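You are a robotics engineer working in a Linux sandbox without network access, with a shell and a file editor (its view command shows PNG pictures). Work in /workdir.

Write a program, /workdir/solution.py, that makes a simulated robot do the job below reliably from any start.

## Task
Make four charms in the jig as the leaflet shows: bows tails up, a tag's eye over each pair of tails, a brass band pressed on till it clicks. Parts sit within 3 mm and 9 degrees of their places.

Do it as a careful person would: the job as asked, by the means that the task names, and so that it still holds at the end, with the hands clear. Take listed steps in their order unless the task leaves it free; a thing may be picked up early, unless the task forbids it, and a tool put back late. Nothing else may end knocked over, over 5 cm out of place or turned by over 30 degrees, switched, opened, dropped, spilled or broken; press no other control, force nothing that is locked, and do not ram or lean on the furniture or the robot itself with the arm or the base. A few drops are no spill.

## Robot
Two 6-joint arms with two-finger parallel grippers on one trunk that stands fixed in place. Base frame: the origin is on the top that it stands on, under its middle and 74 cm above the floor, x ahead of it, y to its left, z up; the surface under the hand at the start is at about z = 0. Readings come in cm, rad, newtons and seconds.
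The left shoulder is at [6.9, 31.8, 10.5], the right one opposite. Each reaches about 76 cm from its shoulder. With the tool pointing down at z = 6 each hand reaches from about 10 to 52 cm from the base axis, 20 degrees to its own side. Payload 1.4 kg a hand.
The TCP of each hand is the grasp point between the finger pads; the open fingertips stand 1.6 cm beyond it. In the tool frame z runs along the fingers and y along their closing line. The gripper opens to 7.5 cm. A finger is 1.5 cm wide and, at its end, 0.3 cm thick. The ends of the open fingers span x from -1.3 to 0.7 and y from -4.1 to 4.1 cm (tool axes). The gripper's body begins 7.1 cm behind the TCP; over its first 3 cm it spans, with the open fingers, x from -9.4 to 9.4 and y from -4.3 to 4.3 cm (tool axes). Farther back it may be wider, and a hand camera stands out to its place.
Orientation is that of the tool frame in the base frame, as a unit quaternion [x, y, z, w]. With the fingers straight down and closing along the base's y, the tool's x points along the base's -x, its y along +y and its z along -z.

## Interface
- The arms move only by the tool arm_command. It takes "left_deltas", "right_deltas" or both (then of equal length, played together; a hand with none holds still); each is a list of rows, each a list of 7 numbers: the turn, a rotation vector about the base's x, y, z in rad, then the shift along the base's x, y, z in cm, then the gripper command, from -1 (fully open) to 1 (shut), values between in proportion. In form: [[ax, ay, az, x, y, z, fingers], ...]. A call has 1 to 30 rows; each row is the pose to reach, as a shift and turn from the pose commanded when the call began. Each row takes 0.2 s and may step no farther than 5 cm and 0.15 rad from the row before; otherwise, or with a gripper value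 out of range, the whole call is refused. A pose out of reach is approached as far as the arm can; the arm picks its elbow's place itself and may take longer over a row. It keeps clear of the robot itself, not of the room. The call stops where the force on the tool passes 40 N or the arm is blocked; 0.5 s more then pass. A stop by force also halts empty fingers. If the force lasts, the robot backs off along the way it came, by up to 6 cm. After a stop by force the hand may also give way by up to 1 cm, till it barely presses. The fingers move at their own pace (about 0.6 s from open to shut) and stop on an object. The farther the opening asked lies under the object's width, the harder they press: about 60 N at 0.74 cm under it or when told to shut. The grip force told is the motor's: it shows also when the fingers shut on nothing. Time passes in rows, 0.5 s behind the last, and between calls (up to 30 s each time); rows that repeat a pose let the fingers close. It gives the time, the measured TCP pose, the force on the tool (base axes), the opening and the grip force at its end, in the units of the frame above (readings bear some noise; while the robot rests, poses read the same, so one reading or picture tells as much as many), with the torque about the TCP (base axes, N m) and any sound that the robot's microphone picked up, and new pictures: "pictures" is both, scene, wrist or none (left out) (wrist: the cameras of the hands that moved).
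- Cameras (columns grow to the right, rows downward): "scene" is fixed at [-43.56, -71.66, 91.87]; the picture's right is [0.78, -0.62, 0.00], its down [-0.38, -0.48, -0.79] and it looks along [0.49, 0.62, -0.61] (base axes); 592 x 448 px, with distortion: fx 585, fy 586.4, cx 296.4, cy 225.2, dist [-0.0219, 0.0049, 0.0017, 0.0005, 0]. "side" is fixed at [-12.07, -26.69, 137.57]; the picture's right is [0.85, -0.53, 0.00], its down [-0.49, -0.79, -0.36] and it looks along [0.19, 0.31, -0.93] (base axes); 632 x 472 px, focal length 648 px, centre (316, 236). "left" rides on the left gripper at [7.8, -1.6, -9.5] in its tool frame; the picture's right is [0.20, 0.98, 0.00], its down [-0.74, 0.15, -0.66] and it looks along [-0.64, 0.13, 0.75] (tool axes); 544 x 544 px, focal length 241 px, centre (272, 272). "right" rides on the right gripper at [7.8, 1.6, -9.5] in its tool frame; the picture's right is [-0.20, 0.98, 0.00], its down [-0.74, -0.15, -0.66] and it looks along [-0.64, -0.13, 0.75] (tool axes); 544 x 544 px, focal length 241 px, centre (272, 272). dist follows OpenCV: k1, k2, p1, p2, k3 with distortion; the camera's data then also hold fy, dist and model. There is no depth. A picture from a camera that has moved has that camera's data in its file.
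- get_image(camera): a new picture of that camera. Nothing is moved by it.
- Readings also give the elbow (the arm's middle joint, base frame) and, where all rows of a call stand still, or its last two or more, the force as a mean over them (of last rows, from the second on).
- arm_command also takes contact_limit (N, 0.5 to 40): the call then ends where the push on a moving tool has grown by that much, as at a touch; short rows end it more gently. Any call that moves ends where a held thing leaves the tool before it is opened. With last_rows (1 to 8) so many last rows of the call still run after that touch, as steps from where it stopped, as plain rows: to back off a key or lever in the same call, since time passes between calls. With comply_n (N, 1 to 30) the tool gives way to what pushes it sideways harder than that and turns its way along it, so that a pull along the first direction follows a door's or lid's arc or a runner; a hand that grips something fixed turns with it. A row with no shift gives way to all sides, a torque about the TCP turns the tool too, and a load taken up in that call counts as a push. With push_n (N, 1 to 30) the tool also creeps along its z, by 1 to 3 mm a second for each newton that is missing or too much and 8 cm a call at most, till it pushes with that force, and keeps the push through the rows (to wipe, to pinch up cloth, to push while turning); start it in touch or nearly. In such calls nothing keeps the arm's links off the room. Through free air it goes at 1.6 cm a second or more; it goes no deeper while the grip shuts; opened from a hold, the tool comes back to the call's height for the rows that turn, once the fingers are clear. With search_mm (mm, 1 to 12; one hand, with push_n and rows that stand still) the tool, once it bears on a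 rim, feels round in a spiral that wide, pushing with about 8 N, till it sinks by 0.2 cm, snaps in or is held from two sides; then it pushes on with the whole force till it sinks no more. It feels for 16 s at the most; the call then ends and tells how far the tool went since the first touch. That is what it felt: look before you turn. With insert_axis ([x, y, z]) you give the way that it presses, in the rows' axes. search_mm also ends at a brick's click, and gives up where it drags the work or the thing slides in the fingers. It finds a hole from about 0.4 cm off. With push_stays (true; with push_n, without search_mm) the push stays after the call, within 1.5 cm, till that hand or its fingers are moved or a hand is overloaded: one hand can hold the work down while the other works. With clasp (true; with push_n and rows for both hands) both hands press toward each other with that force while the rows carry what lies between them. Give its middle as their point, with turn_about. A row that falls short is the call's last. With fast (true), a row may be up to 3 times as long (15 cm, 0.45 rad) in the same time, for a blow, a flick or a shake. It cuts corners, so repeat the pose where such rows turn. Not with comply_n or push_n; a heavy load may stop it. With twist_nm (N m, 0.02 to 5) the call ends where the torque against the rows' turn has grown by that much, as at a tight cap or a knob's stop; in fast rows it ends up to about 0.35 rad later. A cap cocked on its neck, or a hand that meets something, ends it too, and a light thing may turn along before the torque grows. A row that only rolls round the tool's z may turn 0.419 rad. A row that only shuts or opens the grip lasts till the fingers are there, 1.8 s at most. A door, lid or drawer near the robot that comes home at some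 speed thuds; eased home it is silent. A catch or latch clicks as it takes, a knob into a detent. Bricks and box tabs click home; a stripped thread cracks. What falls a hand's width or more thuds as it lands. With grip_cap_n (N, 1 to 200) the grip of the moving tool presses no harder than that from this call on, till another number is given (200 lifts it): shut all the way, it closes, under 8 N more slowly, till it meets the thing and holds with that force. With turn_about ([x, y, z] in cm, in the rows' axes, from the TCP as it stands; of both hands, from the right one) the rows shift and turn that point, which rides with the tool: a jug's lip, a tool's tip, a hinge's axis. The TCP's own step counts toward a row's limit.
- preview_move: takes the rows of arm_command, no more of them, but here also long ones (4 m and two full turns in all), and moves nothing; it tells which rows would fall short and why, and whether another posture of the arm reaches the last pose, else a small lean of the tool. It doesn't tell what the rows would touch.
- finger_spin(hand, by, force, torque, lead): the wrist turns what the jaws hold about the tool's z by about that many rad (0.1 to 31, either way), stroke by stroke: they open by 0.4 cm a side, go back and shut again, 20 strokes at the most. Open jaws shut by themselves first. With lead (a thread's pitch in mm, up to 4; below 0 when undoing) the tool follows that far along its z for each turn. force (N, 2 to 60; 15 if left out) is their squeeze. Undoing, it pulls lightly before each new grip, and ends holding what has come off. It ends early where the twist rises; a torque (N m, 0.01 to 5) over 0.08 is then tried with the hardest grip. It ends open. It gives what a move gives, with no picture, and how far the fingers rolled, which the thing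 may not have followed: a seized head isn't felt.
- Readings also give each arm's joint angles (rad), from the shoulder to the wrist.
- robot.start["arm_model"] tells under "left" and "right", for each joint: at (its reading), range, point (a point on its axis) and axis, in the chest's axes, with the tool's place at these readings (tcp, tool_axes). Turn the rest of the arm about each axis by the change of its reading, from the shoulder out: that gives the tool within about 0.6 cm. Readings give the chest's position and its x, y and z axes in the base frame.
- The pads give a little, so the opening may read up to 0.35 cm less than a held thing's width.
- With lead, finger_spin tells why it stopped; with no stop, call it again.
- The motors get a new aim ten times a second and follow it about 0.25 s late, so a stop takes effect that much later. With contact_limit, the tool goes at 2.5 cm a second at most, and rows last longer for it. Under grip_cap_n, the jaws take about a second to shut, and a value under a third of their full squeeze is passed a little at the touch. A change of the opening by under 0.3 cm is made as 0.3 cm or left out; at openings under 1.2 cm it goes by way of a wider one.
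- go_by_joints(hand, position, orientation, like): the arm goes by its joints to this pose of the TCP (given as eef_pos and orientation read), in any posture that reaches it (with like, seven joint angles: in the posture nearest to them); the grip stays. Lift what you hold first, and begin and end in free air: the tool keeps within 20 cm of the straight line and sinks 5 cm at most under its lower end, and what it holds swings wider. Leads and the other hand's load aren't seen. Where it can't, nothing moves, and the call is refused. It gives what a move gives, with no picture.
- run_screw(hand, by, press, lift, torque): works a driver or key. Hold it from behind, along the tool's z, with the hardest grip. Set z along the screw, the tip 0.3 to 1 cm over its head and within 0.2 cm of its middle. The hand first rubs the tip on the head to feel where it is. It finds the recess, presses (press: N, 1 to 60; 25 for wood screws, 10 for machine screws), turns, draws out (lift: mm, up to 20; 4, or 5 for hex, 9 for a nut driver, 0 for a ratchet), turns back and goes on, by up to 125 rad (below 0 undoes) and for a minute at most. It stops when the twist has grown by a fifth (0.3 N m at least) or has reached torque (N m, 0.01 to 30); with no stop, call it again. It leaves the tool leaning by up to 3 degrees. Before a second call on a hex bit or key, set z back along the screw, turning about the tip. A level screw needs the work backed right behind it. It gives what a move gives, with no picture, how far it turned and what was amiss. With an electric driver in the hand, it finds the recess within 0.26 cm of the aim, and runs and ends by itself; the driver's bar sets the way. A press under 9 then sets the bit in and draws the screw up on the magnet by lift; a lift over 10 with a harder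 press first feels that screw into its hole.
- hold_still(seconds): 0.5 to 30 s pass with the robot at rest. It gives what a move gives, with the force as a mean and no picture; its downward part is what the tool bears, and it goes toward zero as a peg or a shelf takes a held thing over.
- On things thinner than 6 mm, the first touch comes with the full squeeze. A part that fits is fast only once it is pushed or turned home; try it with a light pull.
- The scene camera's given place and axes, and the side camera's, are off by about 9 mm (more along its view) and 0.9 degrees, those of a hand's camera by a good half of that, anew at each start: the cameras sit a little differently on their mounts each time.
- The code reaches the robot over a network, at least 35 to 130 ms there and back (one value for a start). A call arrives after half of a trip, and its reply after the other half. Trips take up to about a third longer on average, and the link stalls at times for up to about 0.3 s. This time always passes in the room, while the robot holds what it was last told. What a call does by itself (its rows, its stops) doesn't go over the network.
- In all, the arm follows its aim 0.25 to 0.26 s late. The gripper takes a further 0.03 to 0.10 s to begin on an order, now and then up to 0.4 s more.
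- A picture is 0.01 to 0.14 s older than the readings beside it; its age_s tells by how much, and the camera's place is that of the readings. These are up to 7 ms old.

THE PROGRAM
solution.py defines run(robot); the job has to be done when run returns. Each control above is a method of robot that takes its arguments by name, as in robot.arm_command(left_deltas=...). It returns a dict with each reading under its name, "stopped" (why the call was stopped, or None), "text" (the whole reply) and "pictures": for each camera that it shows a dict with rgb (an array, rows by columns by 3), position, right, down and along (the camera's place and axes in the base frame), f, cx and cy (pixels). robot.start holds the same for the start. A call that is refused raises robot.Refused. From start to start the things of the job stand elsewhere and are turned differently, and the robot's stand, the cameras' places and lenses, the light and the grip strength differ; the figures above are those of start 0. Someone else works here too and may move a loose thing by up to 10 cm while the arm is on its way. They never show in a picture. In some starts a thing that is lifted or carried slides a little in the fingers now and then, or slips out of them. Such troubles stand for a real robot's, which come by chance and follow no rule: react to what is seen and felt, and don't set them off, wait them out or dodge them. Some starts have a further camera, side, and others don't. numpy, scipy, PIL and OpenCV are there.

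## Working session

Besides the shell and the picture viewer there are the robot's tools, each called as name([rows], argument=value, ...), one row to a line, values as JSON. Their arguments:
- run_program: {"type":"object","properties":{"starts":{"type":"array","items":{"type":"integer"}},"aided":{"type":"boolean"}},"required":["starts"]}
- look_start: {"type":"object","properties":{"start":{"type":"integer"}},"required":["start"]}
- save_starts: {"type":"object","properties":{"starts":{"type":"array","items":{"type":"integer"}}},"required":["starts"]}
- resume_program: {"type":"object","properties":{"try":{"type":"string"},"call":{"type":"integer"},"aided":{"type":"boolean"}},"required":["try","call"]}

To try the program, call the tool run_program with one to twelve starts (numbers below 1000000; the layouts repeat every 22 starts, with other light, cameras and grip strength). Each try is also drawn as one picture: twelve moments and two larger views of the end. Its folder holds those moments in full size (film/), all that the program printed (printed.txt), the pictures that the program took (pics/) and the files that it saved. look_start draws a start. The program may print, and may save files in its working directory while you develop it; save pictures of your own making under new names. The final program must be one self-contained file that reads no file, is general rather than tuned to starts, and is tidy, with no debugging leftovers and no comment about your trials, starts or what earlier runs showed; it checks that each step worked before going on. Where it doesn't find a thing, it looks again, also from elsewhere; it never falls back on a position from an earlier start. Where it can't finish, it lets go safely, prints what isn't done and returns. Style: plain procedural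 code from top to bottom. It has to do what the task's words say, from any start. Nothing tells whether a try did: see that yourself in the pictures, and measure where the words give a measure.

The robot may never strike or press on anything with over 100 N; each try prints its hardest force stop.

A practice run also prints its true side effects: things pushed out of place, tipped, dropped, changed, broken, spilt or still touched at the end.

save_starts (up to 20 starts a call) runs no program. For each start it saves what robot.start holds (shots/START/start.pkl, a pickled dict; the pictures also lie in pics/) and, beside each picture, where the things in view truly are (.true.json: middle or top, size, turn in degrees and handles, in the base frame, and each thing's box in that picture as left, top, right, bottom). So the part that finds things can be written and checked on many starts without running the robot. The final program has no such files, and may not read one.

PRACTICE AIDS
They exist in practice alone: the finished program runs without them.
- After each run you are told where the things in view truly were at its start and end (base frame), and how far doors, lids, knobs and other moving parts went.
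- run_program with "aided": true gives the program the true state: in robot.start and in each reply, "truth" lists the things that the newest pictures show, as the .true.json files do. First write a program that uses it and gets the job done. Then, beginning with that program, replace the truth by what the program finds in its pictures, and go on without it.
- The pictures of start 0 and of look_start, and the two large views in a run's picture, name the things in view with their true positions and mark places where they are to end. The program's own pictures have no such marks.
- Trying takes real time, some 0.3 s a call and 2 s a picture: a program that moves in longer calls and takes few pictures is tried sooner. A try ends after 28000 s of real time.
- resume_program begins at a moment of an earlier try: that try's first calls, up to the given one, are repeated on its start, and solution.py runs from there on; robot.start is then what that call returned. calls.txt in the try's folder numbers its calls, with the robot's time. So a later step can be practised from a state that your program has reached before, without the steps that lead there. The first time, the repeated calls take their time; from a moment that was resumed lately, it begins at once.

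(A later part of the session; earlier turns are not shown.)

```bash
cd /workdir && ls && wc -l src/*.py && cat src/a_arm.py src/b_shapes.py
```

```text
ba1.py
ba3.py
cu.py
dev.py
ef.py
ev.py
evt.py
exp_head.py
exp_plan.py
geo.py
jf.py
jl.py
kin2.py
km.py
lay.py
lg.py
lib.py
mk.py
montage.py
old
pics
replay.py
runs
shots
solution.py
src
start0
t1.py
t2.py
t3.py
t4.py
t5.py
t6.py
t7.py
tru.py
tx.py
v
x1.py
x2.py
x3.py
  168 src/a_arm.py
  131 src/b_shapes.py
  317 src/c_see.py
  173 src/d_plan.py
  157 src/e_find.py
  216 src/f_job.py
 1162 total
"""Makes four bow charms in the jig: bow, tag, brass band, in the leaflet's order.

Lengths are in cm and angles in rad; a pose is a 4 x 4 matrix. The hand cameras
match the edges of known shapes, and one Kalman filter turns these matches into
the places of the things and the errors of the arms' joints.
"""
import cv2
import numpy as np
from scipy.spatial.transform import Rotation

HANDS = ('left', 'right')
SIDE = {'left': 1, 'right': -1}
DEG = np.pi / 180
EYE = np.eye(4)
inv = np.linalg.inv
norm = np.linalg.norm

world = {}      # the robot, its last reply and the filter's covariance
arms = {}       # per hand: readings, command, joint errors, camera mount
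things = {}     # per thing: kind, pose, and the hand that holds it, if any


# ---------------------------------------------------------------- poses

def shift(x=0.0, y=0.0, z=0.0):
    T = np.eye(4)
    T[:3, 3] = x, y, z
    return T


def turn(axis, angle):
    i, j = {'x': (1, 2), 'y': (2, 0), 'z': (0, 1)}[axis]
    T = np.eye(4)
    T[i, i] = T[j, j] = np.cos(angle)
    T[j, i] = np.sin(angle)
    T[i, j] = -T[j, i]
    return T


def to_pose(v):
    """The pose with rotation vector v[:3] and position v[3:]."""
    T = shift(*v[3:])
    T[:3, :3] = cv2.Rodrigues(np.array(v[:3], float))[0]
    return T


def to_vector(T):
    return np.r_[Rotation.from_matrix(T[:3, :3]).as_rotvec(), T[:3, 3]]


def apply(T, points):
    return np.asarray(points, float) @ T[:3, :3].T + T[:3, 3]


def yaw_of(T):
    return np.arctan2(-T[0, 1], T[1, 1])


def downward(yaw=0.0, lean=0.0):
    """Fingers down; at yaw 0 the camera is on the robot's side, and lean > 0 lowers it."""
    return turn('z', yaw) @ turn('y', np.pi - lean)


# ---------------------------------------------------------------- arms

UPPER, FORE, BEND, DROP = 26.41, 25.22, 0.2402, 7.4
WRIST = np.array([-4.4, 0, -16.63])
LIMITS = np.array([[-2.5, 2.5], [-1.536, 2.059], [0.035, 3.054],
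                   [-1.536, 1.536], [0.035, 3.107], [-2.059, 2.059]])


def base_of(hand):
    return np.array([6.0, 30.0 * SIDE[hand], 10.5])


def links(hand, q):
    """The frames of the shoulder, the elbow, the forearm's end and the tool."""
    shoulder = shift(*base_of(hand)) @ turn('z', q[0]) @ shift(x=2)
    elbow = shoulder @ turn('y', q[1]) @ shift(z=UPPER)
    end = elbow @ turn('y', q[2] - BEND) @ shift(z=FORE)
    wrist = end @ turn('y', q[3] + BEND) @ shift(z=DROP)
    tool = wrist @ turn('x', q[4] - np.pi / 2) @ turn('z', q[5]) @ shift(*-WRIST)
    return shoulder, elbow, end, tool


def forward(hand, q):
    return links(hand, q)[3]


def joints(hand, T):
    """The joint angles for a tool pose; out of reach, those of the stretched arm."""
    w = apply(T, WRIST) - base_of(hand)
    swing = np.arctan2(w[1], w[0])
    M = turn('z', -swing) @ T
    pitch = np.arctan2(M[0, 2], M[2, 2]) % (2 * np.pi)
    r = np.hypot(w[0], w[1]) - 2 - DROP * np.sin(pitch)
    z = w[2] - DROP * np.cos(pitch)
    fold = np.arccos(np.clip((r * r + z * z - UPPER ** 2 - FORE ** 2) / (2 * UPPER * FORE), -1, 1))
    lift = np.arctan2(r, z) - np.arctan2(FORE * np.sin(fold), UPPER + FORE * np.cos(fold))
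    return np.array([swing, lift, fold + BEND, pitch - lift - fold - BEND,
                     np.arccos(np.clip(M[1, 2], -1, 1)), np.arctan2(M[1, 0], M[1, 1])])


def grip_for(gap):
    return float(np.clip(1 - gap / 3.76, -1, 1))


def require(condition, trouble):
    if not condition:
        raise RuntimeError(trouble)


def take_readings(reply):
    world['reply'] = reply
    for hand in HANDS:
        read = shift(*reply[hand + '_eef_pos'])
        read[:3, :3] = Rotation.from_quat(reply[hand + '_orientation']).as_matrix()
        arms[hand].update(read=read, q=joints(hand, read), gap=reply[hand + '_finger_gap'],
                          force=np.array(reply[hand + '_contact_force']))


def play(paths, **options):
    """Sends each hand in paths through its list of poses, given in the motors' terms."""
    count = max(len(path) for path in paths.values())
    for first in range(0, count, 30):
        last = min(first + 30, count)
        rows = {}
        for hand, path in paths.items():
            arm = arms[hand]
            part = [path[min(k, len(path) - 1)] for k in range(first, last)]
            rows[hand + '_deltas'] = [[*map(float, to_vector(T @ inv(arm['aim']))[:3]),
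                                       *map(float, (T - arm['aim'])[:3, 3]), arm['grip']] for T in part]
            arm['aim'] = part[-1]
        wanted = {k: v for k, v in options.items() if k != 'pictures' or last == count}
        reply = world['robot'].arm_command(**rows, **wanted)
        take_readings(reply)
        if reply['stopped'] or 'out of reach' in reply['text']:
            for arm in arms.values():
                arm['aim'] = arm['read']
            raise RuntimeError('the arm was stopped')
    return reply


def joint_path(hand, stops, pace=1.0):
    """Rows that take the arm through these joint angles, easing in and out."""
    q = [joints(hand, arms[hand]['aim']), *stops]
    q = np.vstack([np.linspace(a, b, 25) for a, b in zip(q, q[1:])])
    poses = [forward(hand, row) for row in q]
    steps = [to_vector(inv(a) @ b) for a, b in zip(poses, poses[1:])]
    way = np.cumsum([0] + [max(norm(s[:3]) / 0.145, norm(s[3:]) / 4.8, 1e-9) / pace for s in steps])
    count = int(np.ceil(way[-1])) + 1
    speed = np.minimum(1, np.minimum(np.arange(count) + 0.5, np.arange(count)[::-1] + 0.5))
    marks = np.cumsum(speed) / speed.sum() * way[-1]
    return [forward(hand, [np.interp(m, way, column) for column in q.T]) for m in marks]


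def line_path(hand, goal, step=2.0):
    """Rows that take the command straight to goal."""
    aim = arms[hand]['aim']
    v = to_vector(inv(aim) @ goal)
    count = int(np.ceil(max(norm(v[:3]) / 0.1, norm(v[3:]) / step, 1e-9)))
    return [aim @ to_pose(v * (k + 1) / count) for k in range(count)]


def polar(hand, swing, radius, height, lean=0.0):
    """The joint angles of a pose that faces away from the arm's base."""
    T = shift(*base_of(hand)[:2], height) @ turn('z', swing) @ shift(x=radius) @ downward(0, lean)
    return joints(hand, T)


# ---------------------------------------------------------------- shapes
# A shape is a set of boxes, which hide things and must be kept clear of, and a
# table of points on its edges. A row of that table holds: the point, the edge's
# direction, its outward side, the change of colour to that side (0: any), when
# it is an outline (1: its wall faces the camera, -1: faces away, 0: always) and,
# for a point on the axis of a round rod, the rod's radius and the angle round its end.

ANY, DARKER, LIGHTER = (0, 0, 0), (-0.58, -0.58, -0.58), (0.58, 0.58, 0.58)
GREENER, REDDER, BLUER = (-0.7, 0.7, 0), (0.7, -0.7, 0), (-0.4, -0.2, 0.9)
STATIONS = (9.9, 3.3, -3.3, -9.9)
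POCKET_X, SADDLE_X, PLATE, SEAT, TAIL_TOP = 2.05, -1.9, 0.8, 2.6, 4.8
EYE_X = 1.9
FIXTURES = ('jig', 'holder', 'rest')
SLOTS = [(x, y) for x in (-3.2, 3.2) for y in (3.6, -3.6)]
BERTHS = [(-3.0, y) for y in (6.6, 2.2, -2.2, -6.6)]


def box(x0, x1, y0, y1, z0, z1):
    return [[x0, y0, z0], [x1, y1, z1]]


def edge(a, b, out, colour, when=0, spacing=0.45):
    a, b = np.array(a, float), np.array(b, float)
    count = max(1, round(norm(b - a) / spacing) - 1)
    return [[*(a + (b - a) * (k + 1) / (count + 1)), *(b - a), *out, *colour, when, 0, 0]
            for k in range(count)]


def rim(x0, x1, y0, y1, z, colour, when=0):
    corners = [(x0, y0, z), (x0, y1, z), (x1, y1, z), (x1, y0, z)]
    sides = [(-1, 0, 0), (0, 1, 0), (1, 0, 0), (0, -1, 0)]
    return [row for k in range(4) for row in edge(corners[k], corners[(k + 1) % 4], sides[k], colour, when)]


def arc(x, y, z, radius, colour, when=0, angles=range(0, 360, 30)):
    return [[x + radius * c, y + radius * s, z, -s, c, 0, c, s, 0, *colour, when, 0, 0]
            for c, s in ((np.cos(a * DEG), np.sin(a * DEG)) for a in angles)]


def rod(heights, radius, colour, angles=(0, 180)):
    return [[0, 0, z, 0, 0, 1, 0, 0, 0, *colour, 0, radius, a * DEG] for z in heights for a in angles]


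def slab(x, y, height):
    return rim(-x, x, -y, y, height, GREENER, -1) + rim(-x, x, -y, y, 0, GREENER, 1)


def jig_shape():
    boxes, edges = [box(-4.25, 4.25, -15, 15, 0, PLATE)], slab(4.25, 15, PLATE)
    edges += rim(-4.055, -2.945, -5.52, 5.52, PLATE, ANY)
    for x in (-3.25, 3.25):
        for y in (-14, 14):
            boxes.append(box(x - 0.4, x + 0.4, y - 0.4, y + 0.4, PLATE, 1.02))
            edges += arc(x, y, 1.02, 0.41, LIGHTER, -1)
    for y in STATIONS:
        x0, x1 = SADDLE_X - 0.55, SADDLE_X + 0.55
        boxes += [box(POCKET_X - 1, POCKET_X + 1, y - 2.9, y + 2.9, PLATE, 1.7),
                  box(x0, x1, y - 1.4, y + 1.4, PLATE, SEAT),
                  box(x0, x1, y - 1.4, y - 1, SEAT, 3.3), box(x0, x1, y + 1, y + 1.4, SEAT, 3.3)]
        edges += rim(POCKET_X - 1, POCKET_X + 1, y - 2.9, y + 2.9, 1.7, DARKER)
        edges += rim(x0, x1, y - 1, y + 1, SEAT, DARKER)[:3] + rim(x0, x1, y - 1, y + 1, SEAT, DARKER)[4:7]
        for side in (-1, 1):
            edges += edge((x0, y + side * 1.4, 3.3), (x1, y + side * 1.4, 3.3), (0, side, 0), DARKER, 0, 0.3)
    return boxes, edges


def holder_shape():
    edges = slab(5.2, 7.2, 1.6)
    for x, y in SLOTS:
        edges += rim(x - 0.6, x + 0.6, y - 2.5, y + 2.5, 1.6, LIGHTER, 1)
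    return [box(-5.2, 5.2, -7.2, 7.2, 0, 1.6)], edges


def rest_shape():
    boxes = [box(-6.6, 6.6, -8.8, 8.8, 0, 0.8)] + [box(x - 0.3, x + 0.3, -8.3, 8.3, 0.8, 1.8) for x in (-4.8, -1.3)]
    return boxes, slab(6.6, 8.8, 0.8)


def leaflet_shape():
    edges = edge((0, -21, 0), (0, 21, 0), (-1, 0, 0), GREENER, 0, 1.0)
    for side in (-1, 1):
        edges += edge((0, side * 21, 0), (5.8, side * 21, 8), (0, side, 0), GREENER, 0, 0.6)
    return [box(z * 0.72, 19.5, -21, 21, z, z + 2) for z in range(0, 26, 2)], edges


def bow_shape():
    edges = rod(np.arange(2.3, 3.6, 0.2), 0.2, GREENER) + rod([3.64], 0.2, GREENER, (60, 90, 120))
    edges += rod(np.arange(0.9, 1.7, 0.2), 0.36, REDDER)
    return [box(-0.4, 0.4, -2.3, 2.3, 0, 1.8), box(-0.22, 0.22, -0.22, 0.22, 1.8, 4.0)], edges


def tag_shape():
    edges = []
    for z, when in ((0, 1), (0.3, -1)):
        for side in (-1, 1):
            edges += edge((-1.8, side * 0.9, z), (1.8, side * 0.9, z), (0, side, 0), GREENER, when, 0.3)
            edges += arc(side * 1.7, 0, z, 0.9, GREENER, when, np.arange(-75, 76, 15) + 90 - side * 90)
    return [box(-2.4, 2.4, -0.8, 0.8, 0, 0.3)], edges


def band_shape():
    edges = arc(0, 0, 0.92, 0.59, BLUER, 0, range(0, 360, 15)) + arc(0, 0, 0.06, 0.59, BLUER, 1, range(0, 360, 30))
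    edges += arc(0, 0, 0.9, 0.27, LIGHTER)
    return [box(-0.55, 0.55, -0.55, 0.55, 0, 0.95)], edges


SHAPES = {kind: tuple(np.array(rows, float) for rows in make())
          for kind, make in (('jig', jig_shape), ('holder', holder_shape), ('rest', rest_shape),
                             ('leaflet', leaflet_shape), ('bow', bow_shape), ('tag', tag_shape),
                             ('band', band_shape))}

# Corners of the two fingers of the right hand, y counted outward from the pad; the left hand is its mirror image.
FINGERS = np.array([
    [[0.54, 0.027, 1.547], [0.615, 0.276, 1.556], [0.66, 0.76, -1.265], [0.702, 2.366, -5.161],
     [-0.675, -0.025, 1.327], [-3.902, 0.129, -2.667]],
    [[0.522, 0.026, 1.545], [0.601, 0.286, 1.553], [0.609, 0.768, -1.171], [0.597, 2.441, -5.167],
     [-0.608, -0.028, 1.404], [-4.061, 0.138, -2.484]]])
TIP = 1.6


def finger_edges(hand, gap):
    rows = []
    for corners, side, inner_gap in zip(FINGERS, (-SIDE[hand], SIDE[hand]), (4.8, 0.8)):
        c = (corners + [0, gap / 2, 0]) * [1, side, 1]
        rows += edge(c[0], c[1], (0, 0, 1), ANY, 0, 0.08)
        rows += edge(c[1], c[2], (0, side, 0), ANY, 0, 0.22) + edge(c[2], c[3], (0, side, 0), ANY, 0, 0.3)
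        if gap > inner_gap:
            rows += edge(c[0], c[4], (0, -side, 0), ANY, 0, 0.25) + edge(c[4], c[5], (0, -side, 0), ANY, 0, 0.35)
    return np.array(rows)
```

```bash
cd /workdir && cat src/c_see.py src/d_plan.py
```

```text
# ---------------------------------------------------------------- pictures

def view_of(hand, picture):
    """A picture with the arm's readings and its maps of colour."""
    rgb = picture['rgb'].astype(np.float32)
    soft = cv2.GaussianBlur(rgb, (0, 0), 0.8)
    total = soft.sum(2) + 15
    return dict(hand=hand, rgb=rgb, q=arms[hand]['q'], gap=arms[hand]['gap'], f=picture['f'],
                centre=np.array([picture['cx'], picture['cy']]) - 0.5, light=total / 3,
                red=(soft[..., 0] - soft[..., 1]) / total, yellow=(soft[..., 1] - soft[..., 2]) / total)


def colour_mask(view, colour):
    red, yellow = view['red'], view['yellow']
    if colour == 'green':
        return (red < -0.2) & (yellow > 0.04)
    if colour == 'grey':
        return (abs(red) < 0.1) & (abs(yellow) < 0.05) & (view['light'] > 45)
    if colour == 'wood':
        return (red > 0.02) & (red + 2 * yellow > 0.17)
    if colour == 'brass':
        return (red > -0.05) & (yellow > 0.18)
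    return red > 0.3


def pixels(view, points):
    return points[..., :2] / np.maximum(points[..., 2:], 0.5) * view['f'] + view['centre']


def tool_pose(hand, q=None):
    """Where the tool truly is, as far as the filter knows."""
    arm = arms[hand]
    return forward(hand, (arm['q'] if q is None else q) + arm['bias'] + arm['play'])


def pose_of(name):
    thing = things[name]
    return tool_pose(thing['hand']) @ thing['pose'] if thing['hand'] else thing['pose']


def camera_pose(view):
    return tool_pose(view['hand'], view['q']) @ arms[view['hand']]['mount']


def corners_of(boxes):
    return np.array([[b[i, 0], b[j, 1], b[k, 2]] for b in boxes for i in (0, 1) for j in (0, 1) for k in (0, 1)])


def gripper_mask(view):
    """True where the hand's own fingers and body fill the picture."""
    if 'mask' not in view:
        finger = np.array([[0.7, -0.05, 1.62], [0.7, 0.36, 1.62], [-0.75, -0.05, 1.55], [0.7, 2.6, -5.2],
                           [0.7, -0.05, -6.5], [-4.1, -0.05, -2.4], [-7, 0, -7], [-7, 3, -7], [0.7, 2.6, -6.5]])
        hulls = [(finger + [0, view['gap'] / 2, 0]) * [1, side, 1] for side in (-1, 1)]
        hulls.append(corners_of(np.array([box(-9, 1, -6, 6, -14, -6)])))
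        mask = np.zeros(view['light'].shape, np.uint8)
        for hull in hulls:
            uv = pixels(view, apply(inv(arms[view['hand']]['mount']), hull))
            cv2.fillConvexPoly(mask, cv2.convexHull(np.rint(uv).astype(np.int32)), 1)
        view['mask'] = cv2.dilate(mask, np.ones((3, 3))) > 0
    return view['mask']


def in_sight(view, uv):
    at = np.rint(uv).astype(int)
    inside = ((at >= 4) & (at < np.array(view['light'].shape[::-1]) - 4)).all(-1)
    at = at * inside[..., None]
    return inside & ~gripper_mask(view)[at[..., 1], at[..., 0]]


def behind(points, eye, boxes):
    """True for the points that one of the boxes hides from the eye."""
    ray = (eye - points)[:, None] + 1e-9
    a = (boxes[:, 0] + 0.03 - points[:, None]) / ray
    b = (boxes[:, 1] - 0.03 - points[:, None]) / ray
    enter, leave = np.minimum(a, b).max(2), np.maximum(a, b).min(2)
    return ((enter < leave) & (enter > 0) & (enter < 1)).any(1)


def outline(view, edges, X):
    """Of edges at pose X before the camera: the points on view, their outward normals in the picture, their colours."""
    point, along, out, colour = (edges[:, k:k + 3].copy() for k in (0, 3, 6, 9))
    when, radius, angle = edges[:, 12:].T
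    ray = inv(X)[:3, 3] - point
    ray /= norm(ray, axis=1)[:, None]
    r = radius > 0
    across = np.cross(along[r], ray[r])
    across /= norm(across, axis=1)[:, None] + 1e-9
    out[r] = np.cos(angle[r, None]) * across + np.sin(angle[r, None]) * np.cross(ray[r], across)
    along[r] = np.cross(ray[r], out[r])
    point += radius[:, None] * out
    uv = pixels(view, apply(X, point))
    normal = (pixels(view, apply(X, point + 1e-3 * along)) - uv)[:, ::-1] * [1, -1]
    normal *= np.sign(((pixels(view, apply(X, point + 1e-3 * out)) - uv) * normal).sum(1))[:, None]
    normal /= norm(normal, axis=1)[:, None] + 1e-12
    shown = (when * (ray * out).sum(1) >= 0) & (apply(X, point)[:, 2] > 2)
    return point[shown], normal[shown], colour[shown]


def nearest_steps(view, uv, normal, colour, reach):
    """Along each normal, the offset and the strength of the best step in colour."""
    s = np.arange(-reach - 2.5, reach + 2.6, 0.5)
    profile = 0
    for k in (-1, 0, 1):
        at = (uv[:, None] + normal[:, None] * s[:, None] + k * (normal[:, ::-1] * [1, -1])[:, None]).astype(np.float32)
        profile = profile + cv2.remap(view['rgb'], at[..., 0], at[..., 1], cv2.INTER_LINEAR, None, cv2.BORDER_REPLICATE) / 3
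    taps = (-0.06, -0.25, -0.5, -0.48, 0, 0.48, 0.5, 0.25, 0.06)
    slope = sum(tap * profile[:, k:len(s) - 8 + k] for k, tap in enumerate(taps))
    s = s[4:-4]
    step = np.where(colour.any(1)[:, None], np.einsum('nsc,nc->ns', slope, colour), norm(slope, axis=2))
    peak = (step[:, 1:-1] >= step[:, :-2]) & (step[:, 1:-1] > step[:, 2:])
    k = np.argmax(peak * step[:, 1:-1] * np.exp(-0.5 * (s[1:-1] / reach) ** 2), 1) + 1
    n = np.arange(len(uv))
    a, b, c = step[n, k - 1], step[n, k], step[n, k + 1]
    return s[k] + np.clip(0.25 * (a - c) / np.minimum(a - 2 * b + c, -1e-6), -0.5, 0.5), b * peak[n, k - 1]


def fit_edges(sights, X0, prior, start, reaches):
    """Moves a shape from pose X0 (before the camera) until its edges meet those in the pictures.

    sights lists (view, edges, test for points that can be seen). Gives the move, its
    covariance, the number of points on view and the share of them that met an edge.
    """
    move, stiffness = np.array(start, float), inv(prior)
    for reach in reaches:
        X = X0 @ to_pose(move)
        found, count = [], 0
        for view, edges, visible in sights:
            point, normal, colour = outline(view, edges, X)
            keep = visible(point, X)
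            if keep.sum() < 6:
                return move, prior, 0, 0.0
            point, normal, colour = point[keep], normal[keep], colour[keep]
            uv = pixels(view, apply(X, point))
            offset, strength = nearest_steps(view, uv, normal, colour, reach)
            found.append(np.c_[point, normal, uv + normal * offset[:, None]][strength > 6])
            count += len(point)
        point, normal, target = np.split(np.vstack(found), [3, 5], axis=1)
        noise = max(0.25, reach / 10) ** 2 * (1 + len(point) / 20)
        for width in np.array([1, 0.5, 0.25, 0.2, 0.2]) * max(reach, 2.5):
            X = X0 @ to_pose(move)
            seen = apply(X, point)
            miss = ((target - pixels(view, seen)) * normal).sum(1)
            pull = np.c_[normal, -(normal * seen[:, :2]).sum(1) / seen[:, 2]] * view['f'] / seen[:, 2:]
            J = np.c_[np.cross(point, pull @ X[:3, :3]), pull @ X0[:3, :3]]
            weighted = J.T / (1 + (miss / width) ** 2) / noise
            covariance = inv(weighted @ J + stiffness)
            move = move + covariance @ (weighted @ miss - stiffness @ move)
    return move, covariance, count, (abs(miss) < 1).sum() / count


def calibrate_mount(hand, views):
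    """Finds the camera's true place on the hand from the outlines of the fingers."""
    X0 = inv(arms[hand]['mount'])
    axis = np.arange(-1.5, 1.51, 0.1)
    shifts = np.stack(np.meshgrid(axis, axis, axis), -1).reshape(-1, 3)
    image = np.mean([cv2.GaussianBlur(np.sqrt(view['rgb']), (0, 0), 1.5) for view in views], 0)
    du, dv = cv2.Sobel(image, -1, 1, 0), cv2.Sobel(image, -1, 0, 1)
    score = 0
    for point, normal, _ in zip(*outline(views[0], finger_edges(hand, views[0]['gap']), X0)):
        u, v = np.clip(np.rint(pixels(views[0], apply(X0, point + shifts))), 0, len(image) - 1).astype(int).T
        score = score + np.minimum(norm(du[v, u] * normal[0] + dv[v, u] * normal[1], axis=1), 3)
    sights = [(view, finger_edges(hand, view['gap']), lambda point, X: np.ones(len(point), bool)) for view in views]
    prior = np.diag([0.02] * 3 + [1.0] * 3) ** 2
    move, _, _, share = fit_edges(sights, X0, prior, np.r_[0, 0, 0, shifts[score.argmax()]], (6, 3, 2))
    arms[hand]['mount'] = inv(X0 @ to_pose(move))
    return share


# ---------------------------------------------------------------- the filter
# Its state has six numbers for each thing (a small move of it) and two sets of six for
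# each arm: the joints' lasting bias, and their play, which fades as the arm moves on.

BIAS = np.array([0.01, 0.03, 0.03, 0.04, 0.04, 0.04])
PLAY = np.array([0.003, 0.004, 0.005, 0.006, 0.004, 0.004])
ON_TABLE = (0.001, 0.001, 0.2, 4.0, 4.0, 0.01)
FIT_ERROR = (0.002, 0.002, 0.002, 0.01, 0.01, 0.01)


def slot(key):
    if key not in world['slots']:
        world['slots'].append(key)
        world['cov'] = np.pad(world['cov'], (0, 6))
    k = 6 * world['slots'].index(key)
    return slice(k, k + 6)


def set_spread(key, spread):
    s = slot(key)
    world['cov'][s, :] = world['cov'][:, s] = 0
    world['cov'][s, s] = np.diag(np.square(spread))


def set_thing(name, pose, spread, hand=None):
    things[name] = dict(things.get(name, {}), kind=name.split()[0], pose=pose, hand=hand)
    set_spread(name, spread)


def fade_play(hand, q):
    arm, s = arms[hand], slot((hand, 'play'))
    keep = 0.97 * np.exp(-norm(q - arm['q_seen']) / 0.4) if (q != arm['q_seen']).any() else 1.0
    world['cov'][s, :] *= keep
    world['cov'][:, s] *= keep
    world['cov'][s, s] += np.diag(PLAY ** 2 * (1 - keep ** 2))
    arm.update(play=arm['play'] * keep, q_seen=q)


def align(view, name, start=None, reaches=(8, 4, 2), least=0.55, gate=60):
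    """Matches a thing in a picture, beginning at pose start if given; if it fits, the filter learns from it."""
    hand, thing = view['hand'], things[name]
    fade_play(hand, view['q'])
    camera = camera_pose(view)
    pose = pose_of(name)
    H = np.zeros((6, len(world['cov'])))
    H[:, slot(name)] = np.eye(6)
    if not thing['hand']:
        tool = tool_pose(hand, view['q'])
        J = [to_vector(inv(pose) @ tool @ inv(tool_pose(hand, view['q'] + 1e-5 * e)) @ pose) / 1e-5 for e in np.eye(6)]
        H[:, slot((hand, 'bias'))] = H[:, slot((hand, 'play'))] = np.transpose(J)
    prior = H @ world['cov'] @ H.T + np.diag(np.square(FIT_ERROR))
    blockers = [(inv(pose_of(other)) @ pose, SHAPES[things[other]['kind']][0]) for other in things
                if norm(pose_of(other)[:3, 3] - pose[:3, 3]) < 20 and (other != name or name in FIXTURES)]

    def visible(point, X):
        keep = in_sight(view, pixels(view, apply(X, point)))
        for T, boxes in blockers:
            keep &= ~behind(apply(T, point), apply(T, inv(X)[:3, 3]), boxes)
        return keep

    first = np.zeros(6) if start is None else to_vector(inv(pose) @ start)
    move, covariance, count, share = fit_edges([(view, SHAPES[thing['kind']][1], visible)],
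                                               inv(camera) @ pose, prior, first, reaches)
    surprise = move @ inv(prior) @ move
    trace('align', name, count, round(share, 2), round(surprise, 1), move, np.sqrt(np.diag(covariance)))
    if count < 0.15 * len(SHAPES[thing['kind']][1]) or share < least or surprise > gate:
        return False
    gain = world['cov'] @ H.T @ inv(prior)
    change = gain @ move
    world['cov'] -= gain @ (prior - covariance) @ gain.T
    for key in world['slots']:
        if key in things:
            things[key]['pose'] = things[key]['pose'] @ to_pose(change[slot(key)])
        elif key[0] in HANDS:
            arms[key[0]][key[1]] = arms[key[0]][key[1]] + change[slot(key)]
    return True


# ---------------------------------------------------------------- the table from above

CELL = 0.5
GRID = np.stack(np.meshgrid(np.arange(-10, 80, CELL), np.arange(-95, 95, CELL), indexing='ij'), -1)


def top_map(views, colour, height):
    """Per cell of the table: 1 where the views show that colour, -1 where another, 0 where unseen."""
    votes, weights = 0, 0
    points = np.dstack([GRID, np.full(GRID.shape[:2], height)])
    for view in views:
        camera = camera_pose(view)
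        seen = apply(inv(camera), points)
        uv = pixels(view, seen).astype(np.float32)
        steepness = (camera[2, 3] - height) / norm(seen, axis=2)
        weight = in_sight(view, uv) * (seen[..., 2] > 2) * (steepness > 0.3) * steepness ** 2
        mask = colour_mask(view, colour).astype(np.float32)
        votes = votes + weight * (2 * cv2.remap(mask, uv[..., 0], uv[..., 1], cv2.INTER_LINEAR) - 1)
        weights = weights + weight
    return (votes / (weights + 0.01)).astype(np.float32)


def plan_view(x, y):
    return [(-x - 1.5, x + 1.5, -y - 1.5, y + 1.5, -1), (-x, x, -y, y, 1)]


# Per fixture: its colour, the height at which that is looked for, and the patches that do (1) and don't (-1) have it.
LOOKS = {'jig': ('grey', 1.0, plan_view(4.25, 15)),
         'holder': ('wood', 1.2, plan_view(5.4, 7.4)),
         'rest': ('wood', 0.7, plan_view(6.6, 8.8)),
         'leaflet': ('grey', 0.0, [(-2.5, 5, -26, 26, -1), (0, 12, -21, 21, 1)])}


def best_match(views, name):
    """The score (up to 1) and the pose of the place on the table that looks most like a fixture."""
    colour, height, patches = LOOKS[name]
    image = top_map(views, colour, height)
    for known in set(FIXTURES) & set(things) - {name}:
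        x, y, _ = apply(inv(pose_of(known)), np.dstack([GRID, image])).transpose(2, 0, 1)
        image[(abs(x) < SHAPES[known][0][0, 1, 0] + 1) & (abs(y) < SHAPES[known][0][0, 1, 1] + 1)] = -1
    axis = np.arange(-28, 28.1, CELL)
    offsets = np.stack(np.meshgrid(axis, axis, [0], indexing='ij'), -1)[:, :, 0]
    best = (-1, EYE)
    for yaw in np.arange(-90, 90, 4) * DEG:
        x, y, _ = apply(turn('z', -yaw), offsets).transpose(2, 0, 1)
        kernel = np.zeros(x.shape, np.float32)
        for x0, x1, y0, y1, sign in patches:
            kernel[(x >= x0) & (x <= x1) & (y >= y0) & (y <= y1)] = sign
        kernel /= 2 * np.where(kernel > 0, (kernel > 0).sum(), (kernel < 0).sum())
        score = cv2.filter2D(image, -1, kernel, borderType=cv2.BORDER_CONSTANT)
        cell = np.unravel_index(score.argmax(), score.shape)
        if score[cell] > best[0]:
            best = (score[cell], shift(*GRID[cell]) @ turn('z', yaw))
    return best


def begin(robot):
    world.clear(), arms.clear(), things.clear()
    world.update(robot=robot, slots=[], cov=np.zeros((0, 0)))
    arms.update({hand: dict(grip=-1.0, bias=np.zeros(6), play=np.zeros(6)) for hand in HANDS})
    take_readings(robot.start)
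    for hand, arm in arms.items():
        picture = robot.start['pictures'][hand]
        camera = shift(*picture['position'])
        camera[:3, :3] = Rotation.from_matrix(np.transpose([picture[k] for k in ('right', 'down', 'along')])).as_matrix()
        arm.update(aim=arm['read'], mount=inv(arm['read']) @ camera, q_seen=arm['q'])
        set_spread((hand, 'bias'), BIAS)
        set_spread((hand, 'play'), PLAY)


# ---------------------------------------------------------------- keeping clear

# Balls (x, y, z, radius) that fill a finger, y counted from its pad, and the rest of the hand.
FINGER_BALLS = np.array([(x, r, z, r) for z, r, xs in (
    (1.4, 0.16, (-0.5, -0.15, 0.15, 0.45)), (1.0, 0.2, (-0.8, -0.4, 0, 0.42)), (0.5, 0.24, (-1.2, -0.65, -0.1, 0.4)),
    (-0.2, 0.32, (-1.7, -1, -0.3, 0.35)), (-1.3, 0.45, (-2.5, -1.2, 0.2)), (-3, 0.9, (-3.6, -1.8, 0)),
    (-5.2, 1.4, (-5.2, -2.8, -0.5))) for x in xs])
BODY_BALLS = np.array([(x, y, -9.3, 2.8) for x in (-7, -4.4, -1.5) for y in (-2.6, 2.6)]
                      + [(-4.4, 0, -13, 4.2), (-4.4, 0, -16.6, 4.2)])
STAND = np.array([box(-6, 5.5, -5.5, 5.5, 0, 10), box(-30, 3, -3, 3, 0, 70)], float)
BASE_PLATE = np.array([box(-4.5, 4.5, -10.5, 10.5, 0, 0.3)], float)


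def balls(hand, q, gap):
    """Balls (x, y, z, radius) that fill the hand, and those that fill the arm."""
    shoulder, elbow, end, tool = links(hand, q)
    fingers = [(FINGER_BALLS + [0, gap / 2, 0, 0]) * [1, side, 1, 1] for side in (-1, 1)]
    camera = [(7.8, -1.6 * SIDE[hand], -10.3, 2.7), (3.5, -SIDE[hand], -12, 1.6)]
    on_hand = np.vstack([*fingers, BODY_BALLS, camera])
    on_hand[:, :3] = apply(tool, on_hand[:, :3])
    on_arm = [(*base_of(hand)[:2], 4.5, 4.3)] + [(*apply(shoulder, (0, 0, z)), 4.2) for z in (0, 6, 12, 18)]
    on_arm += [(*elbow[:3, 3], 5.5)] + [(*apply(elbow @ turn('y', BEND), (-6, 0, z)), 4) for z in (2, 9, 16)]
    on_arm += [(*end[:3, 3], 4.5), (*apply(end @ turn('y', q[3] + BEND), (-7, 0, DROP)), 4.2)]
    return on_hand, np.array(on_arm)


def gap_to_boxes(spheres, pose, boxes):
    centres = apply(inv(pose), spheres[:, :3])[:, None]
    outside = np.maximum(boxes[:, 0] - centres, centres - boxes[:, 1])
    distance = norm(np.maximum(outside, 0), axis=2) + np.minimum(outside.max(2), 0)
    return distance.min(1) - spheres[:, 3]


def gap_between(a, b):
    return (norm(a[:, None, :3] - b[:, :3], axis=2) - a[:, 3:] - b[:, 3]).min()


def other(hand):
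    return HANDS[hand == 'left']


def clearance(hand, q, gap, ignore=(), other_q=None):
    """The least room, in cm, round the arm at these joint angles; below 0 if it can't be there."""
    spare = min((q - LIMITS[:, 0]).min(), (LIMITS[:, 1] - q).min(), q[2] - BEND - 0.25) - 0.05
    if spare < 0:
        return spare - 1
    on_hand, on_arm = balls(hand, q, gap)
    moving = np.vstack([on_hand, on_arm[3:]])
    other_arm = np.vstack(balls(other(hand), arms[other(hand)]['q'] if other_q is None else other_q, 7.5))
    room = [(moving[:, 2] - moving[:, 3]).min(), gap_to_boxes(moving, EYE, STAND).min() - 0.5,
            gap_between(on_hand, on_arm[:5]) - 0.5, gap_between(moving, other_arm) - 2,
            world['left edge'] + 0.5 - (moving[:, 1] + moving[:, 3]).max()]
    room += [gap_to_boxes(on_hand, shift(*base_of(h)[:2]), BASE_PLATE).min() for h in HANDS]
    for name, thing in things.items():
        if name == 'leaflet':
            room.append(gap_to_boxes(moving, thing['pose'], SHAPES[name][0]).min() - 0.7)
        elif not thing['hand'] and name not in ignore and norm(thing['pose'][:3, 3] - on_hand[0, :3]) < 30:
            room.append(gap_to_boxes(on_hand, thing['pose'], SHAPES[thing['kind']][0]).min())
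    return min(room)


def route(hand, goal):
    """Joint angles to pass through on the way to goal, or None."""
    arm = arms[hand]
    start = joints(hand, tool_pose(hand))
    gap = max(arm['gap'], (1 - arm['grip']) * 3.76)
    if clearance(hand, goal, gap) < 0:
        return None
    need = min(1.0, clearance(hand, start, gap) - 0.3, clearance(hand, goal, gap) - 0.3)
    lowest = min(forward(hand, start)[2, 3], forward(hand, goal)[2, 3], 10) - 0.7

    def free(a, b):
        return all(forward(hand, q)[2, 3] > lowest and clearance(hand, q, gap) > need
                   for q in np.linspace(a, b, int(abs(a - b).max() / 0.07) + 3)[1:])

    vias = [polar(hand, swing * DEG, radius, height, lean * DEG) for swing in range(-100, 101, 20)
            for radius, height, lean in ((18, 15, 0), (24, 16, 10), (32, 16, 20))]
    vias.sort(key=lambda q: norm(q - start) + norm(q - goal))
    drawn_in = [[polar(hand, q[0], radius, 15) for q in (start, goal)] for radius in (24, 18)]
    for stops in [[]] + [[q] for q in vias[:12]] + drawn_in:
        if all(free(a, b) for a, b in zip([start, *stops], [*stops, goal])):
            return [*stops, goal]
    return None


def travel(hand, goal, **options):
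    """Takes the tool through free air to a pose; False if there is no way."""
    stops = route(hand, joints(hand, goal))
    trace('travel', hand, goal[:3, 3], stops and len(stops))
    if stops:
        pace = 0.8 if any(thing['hand'] == hand for thing in things.values()) else 1.0
        play({hand: joint_path(hand, [q - arms[hand]['bias'] for q in stops], pace)}, **options)
    return bool(stops)


def parking(hand):
    """The joint angles of the arm drawn in and turned as far from the other one as the room allows."""
    far_off = polar(other(hand), -SIDE[hand] * np.pi / 2, 20, 16)
    choices = [polar(hand, swing * DEG * SIDE[hand], 20, 16) for swing in (70, 55, 40, 25, 10, 0)]
    return next((q for q in choices if clearance(hand, q, 7.5, (), far_off) > 1.5), choices[-1])


def park(hand):
    q = parking(hand)
    require(norm(q - arms[hand]['q']) < 0.2 or travel(hand, forward(hand, q)), 'the idle arm has no way back')


# ---------------------------------------------------------------- grasps

TIP_HEIGHT = {'bow': 2.15, 'tag': -0.3, 'band': 0.25}   # of the fingertips over the part's underside
PAD_HEIGHT = {'bow': 2.9, 'tag': 0.15, 'band': 0.6}     # of the middle of the hold


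def seat_of(kind, station):
    """Where a part belongs."""
    x, z = {'bow': (POCKET_X, PLATE), 'tag': (POCKET_X - EYE_X, SEAT), 'band': (POCKET_X, SEAT + 0.3)}[kind]
    return pose_of('jig') @ shift(x, STATIONS[station], z)


def hold(kind, yaw, lean):
    """The tool's pose in the part's frame."""
    rise = PAD_HEIGHT[kind] - TIP_HEIGHT[kind] - 0.6 * abs(np.sin(lean))
    return shift(z=PAD_HEIGHT[kind]) @ downward(yaw, lean) @ shift(z=rise / np.cos(lean) - TIP)


def holds_for(kind):
    """The (cost, hold, width between the pads) of the ways to hold an upright part."""
    ways = {'bow': [(yaw, 0.3 if yaw % 180 else 0, 0.4) for yaw in range(0, 360, 15)],
            'tag': [(0, 0, 1.8), (180, 0, 1.8), (90, 2.5, 5.2), (270, 2.5, 5.2)],
            'band': [(yaw, 0, 1.2) for yaw in range(0, 360, 15)]}[kind]
    return [(cost + 3 * abs(lean), hold(kind, yaw * DEG, lean), width)
            for yaw, cost, width in ways for lean in np.arange(-40, 41, 10) * DEG]


def spins_for(kind):
    """The turns that leave a part looking the same."""
    return [turn('z', yaw * DEG) for yaw in range(0, 360, {'bow': 180, 'tag': 360, 'band': 15}[kind])]


def above(T):
    """The pose from which the tool goes down to T."""
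    rise = max(4.0, 10.5 - T[2, 3])
    return shift(*(-0.6 * rise * T[:2, 2]), rise) @ T


def strain(hand, T, gap, ignore, other_q):
    """How awkward it is to work at a pose; infinite if the arm can't."""
    q = joints(hand, T)
    room = clearance(hand, q, gap, ignore, other_q)
    if room < 0.03 or clearance(hand, joints(hand, above(T)), gap, ignore, other_q) < 0.3:
        return np.inf
    spare = np.r_[q - LIMITS[:, 0], LIMITS[:, 1] - q]
    return 0.1 / (room + 0.03) + np.maximum(0.35 - spare, 0).sum() * 4 + max(1.1 - q[2], 0) * 3 + 0.1 * abs(q[5])


def plan_transfer(source, holds, targets, ignore):
    """The easiest way to take a part from its pose to one of the targets, or None."""
    best, least, known = None, np.inf, {}
    idle = {hand: parking(other(hand)) for hand in HANDS}
    for cost, G, width in sorted(holds, key=lambda way: way[0]):
        for hand in HANDS if cost < least else ():
            taking = cost + strain(hand, source @ G, width + 1.0, ignore[:1], idle[hand])
            for target in targets if taking < least else ():
                T = target @ G
                key = (hand, width, *T[:3].round(2).flat)
                if key not in known:
                    known[key] = strain(hand, T, width + 0.8, ignore, idle[hand]) + 0.4 * (1 + T[0, 0])
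                if taking + known[key] < least:
                    least = taking + known[key]
                    best = dict(cost=least, hand=hand, hold=G, width=width, target=target)
    return best
```

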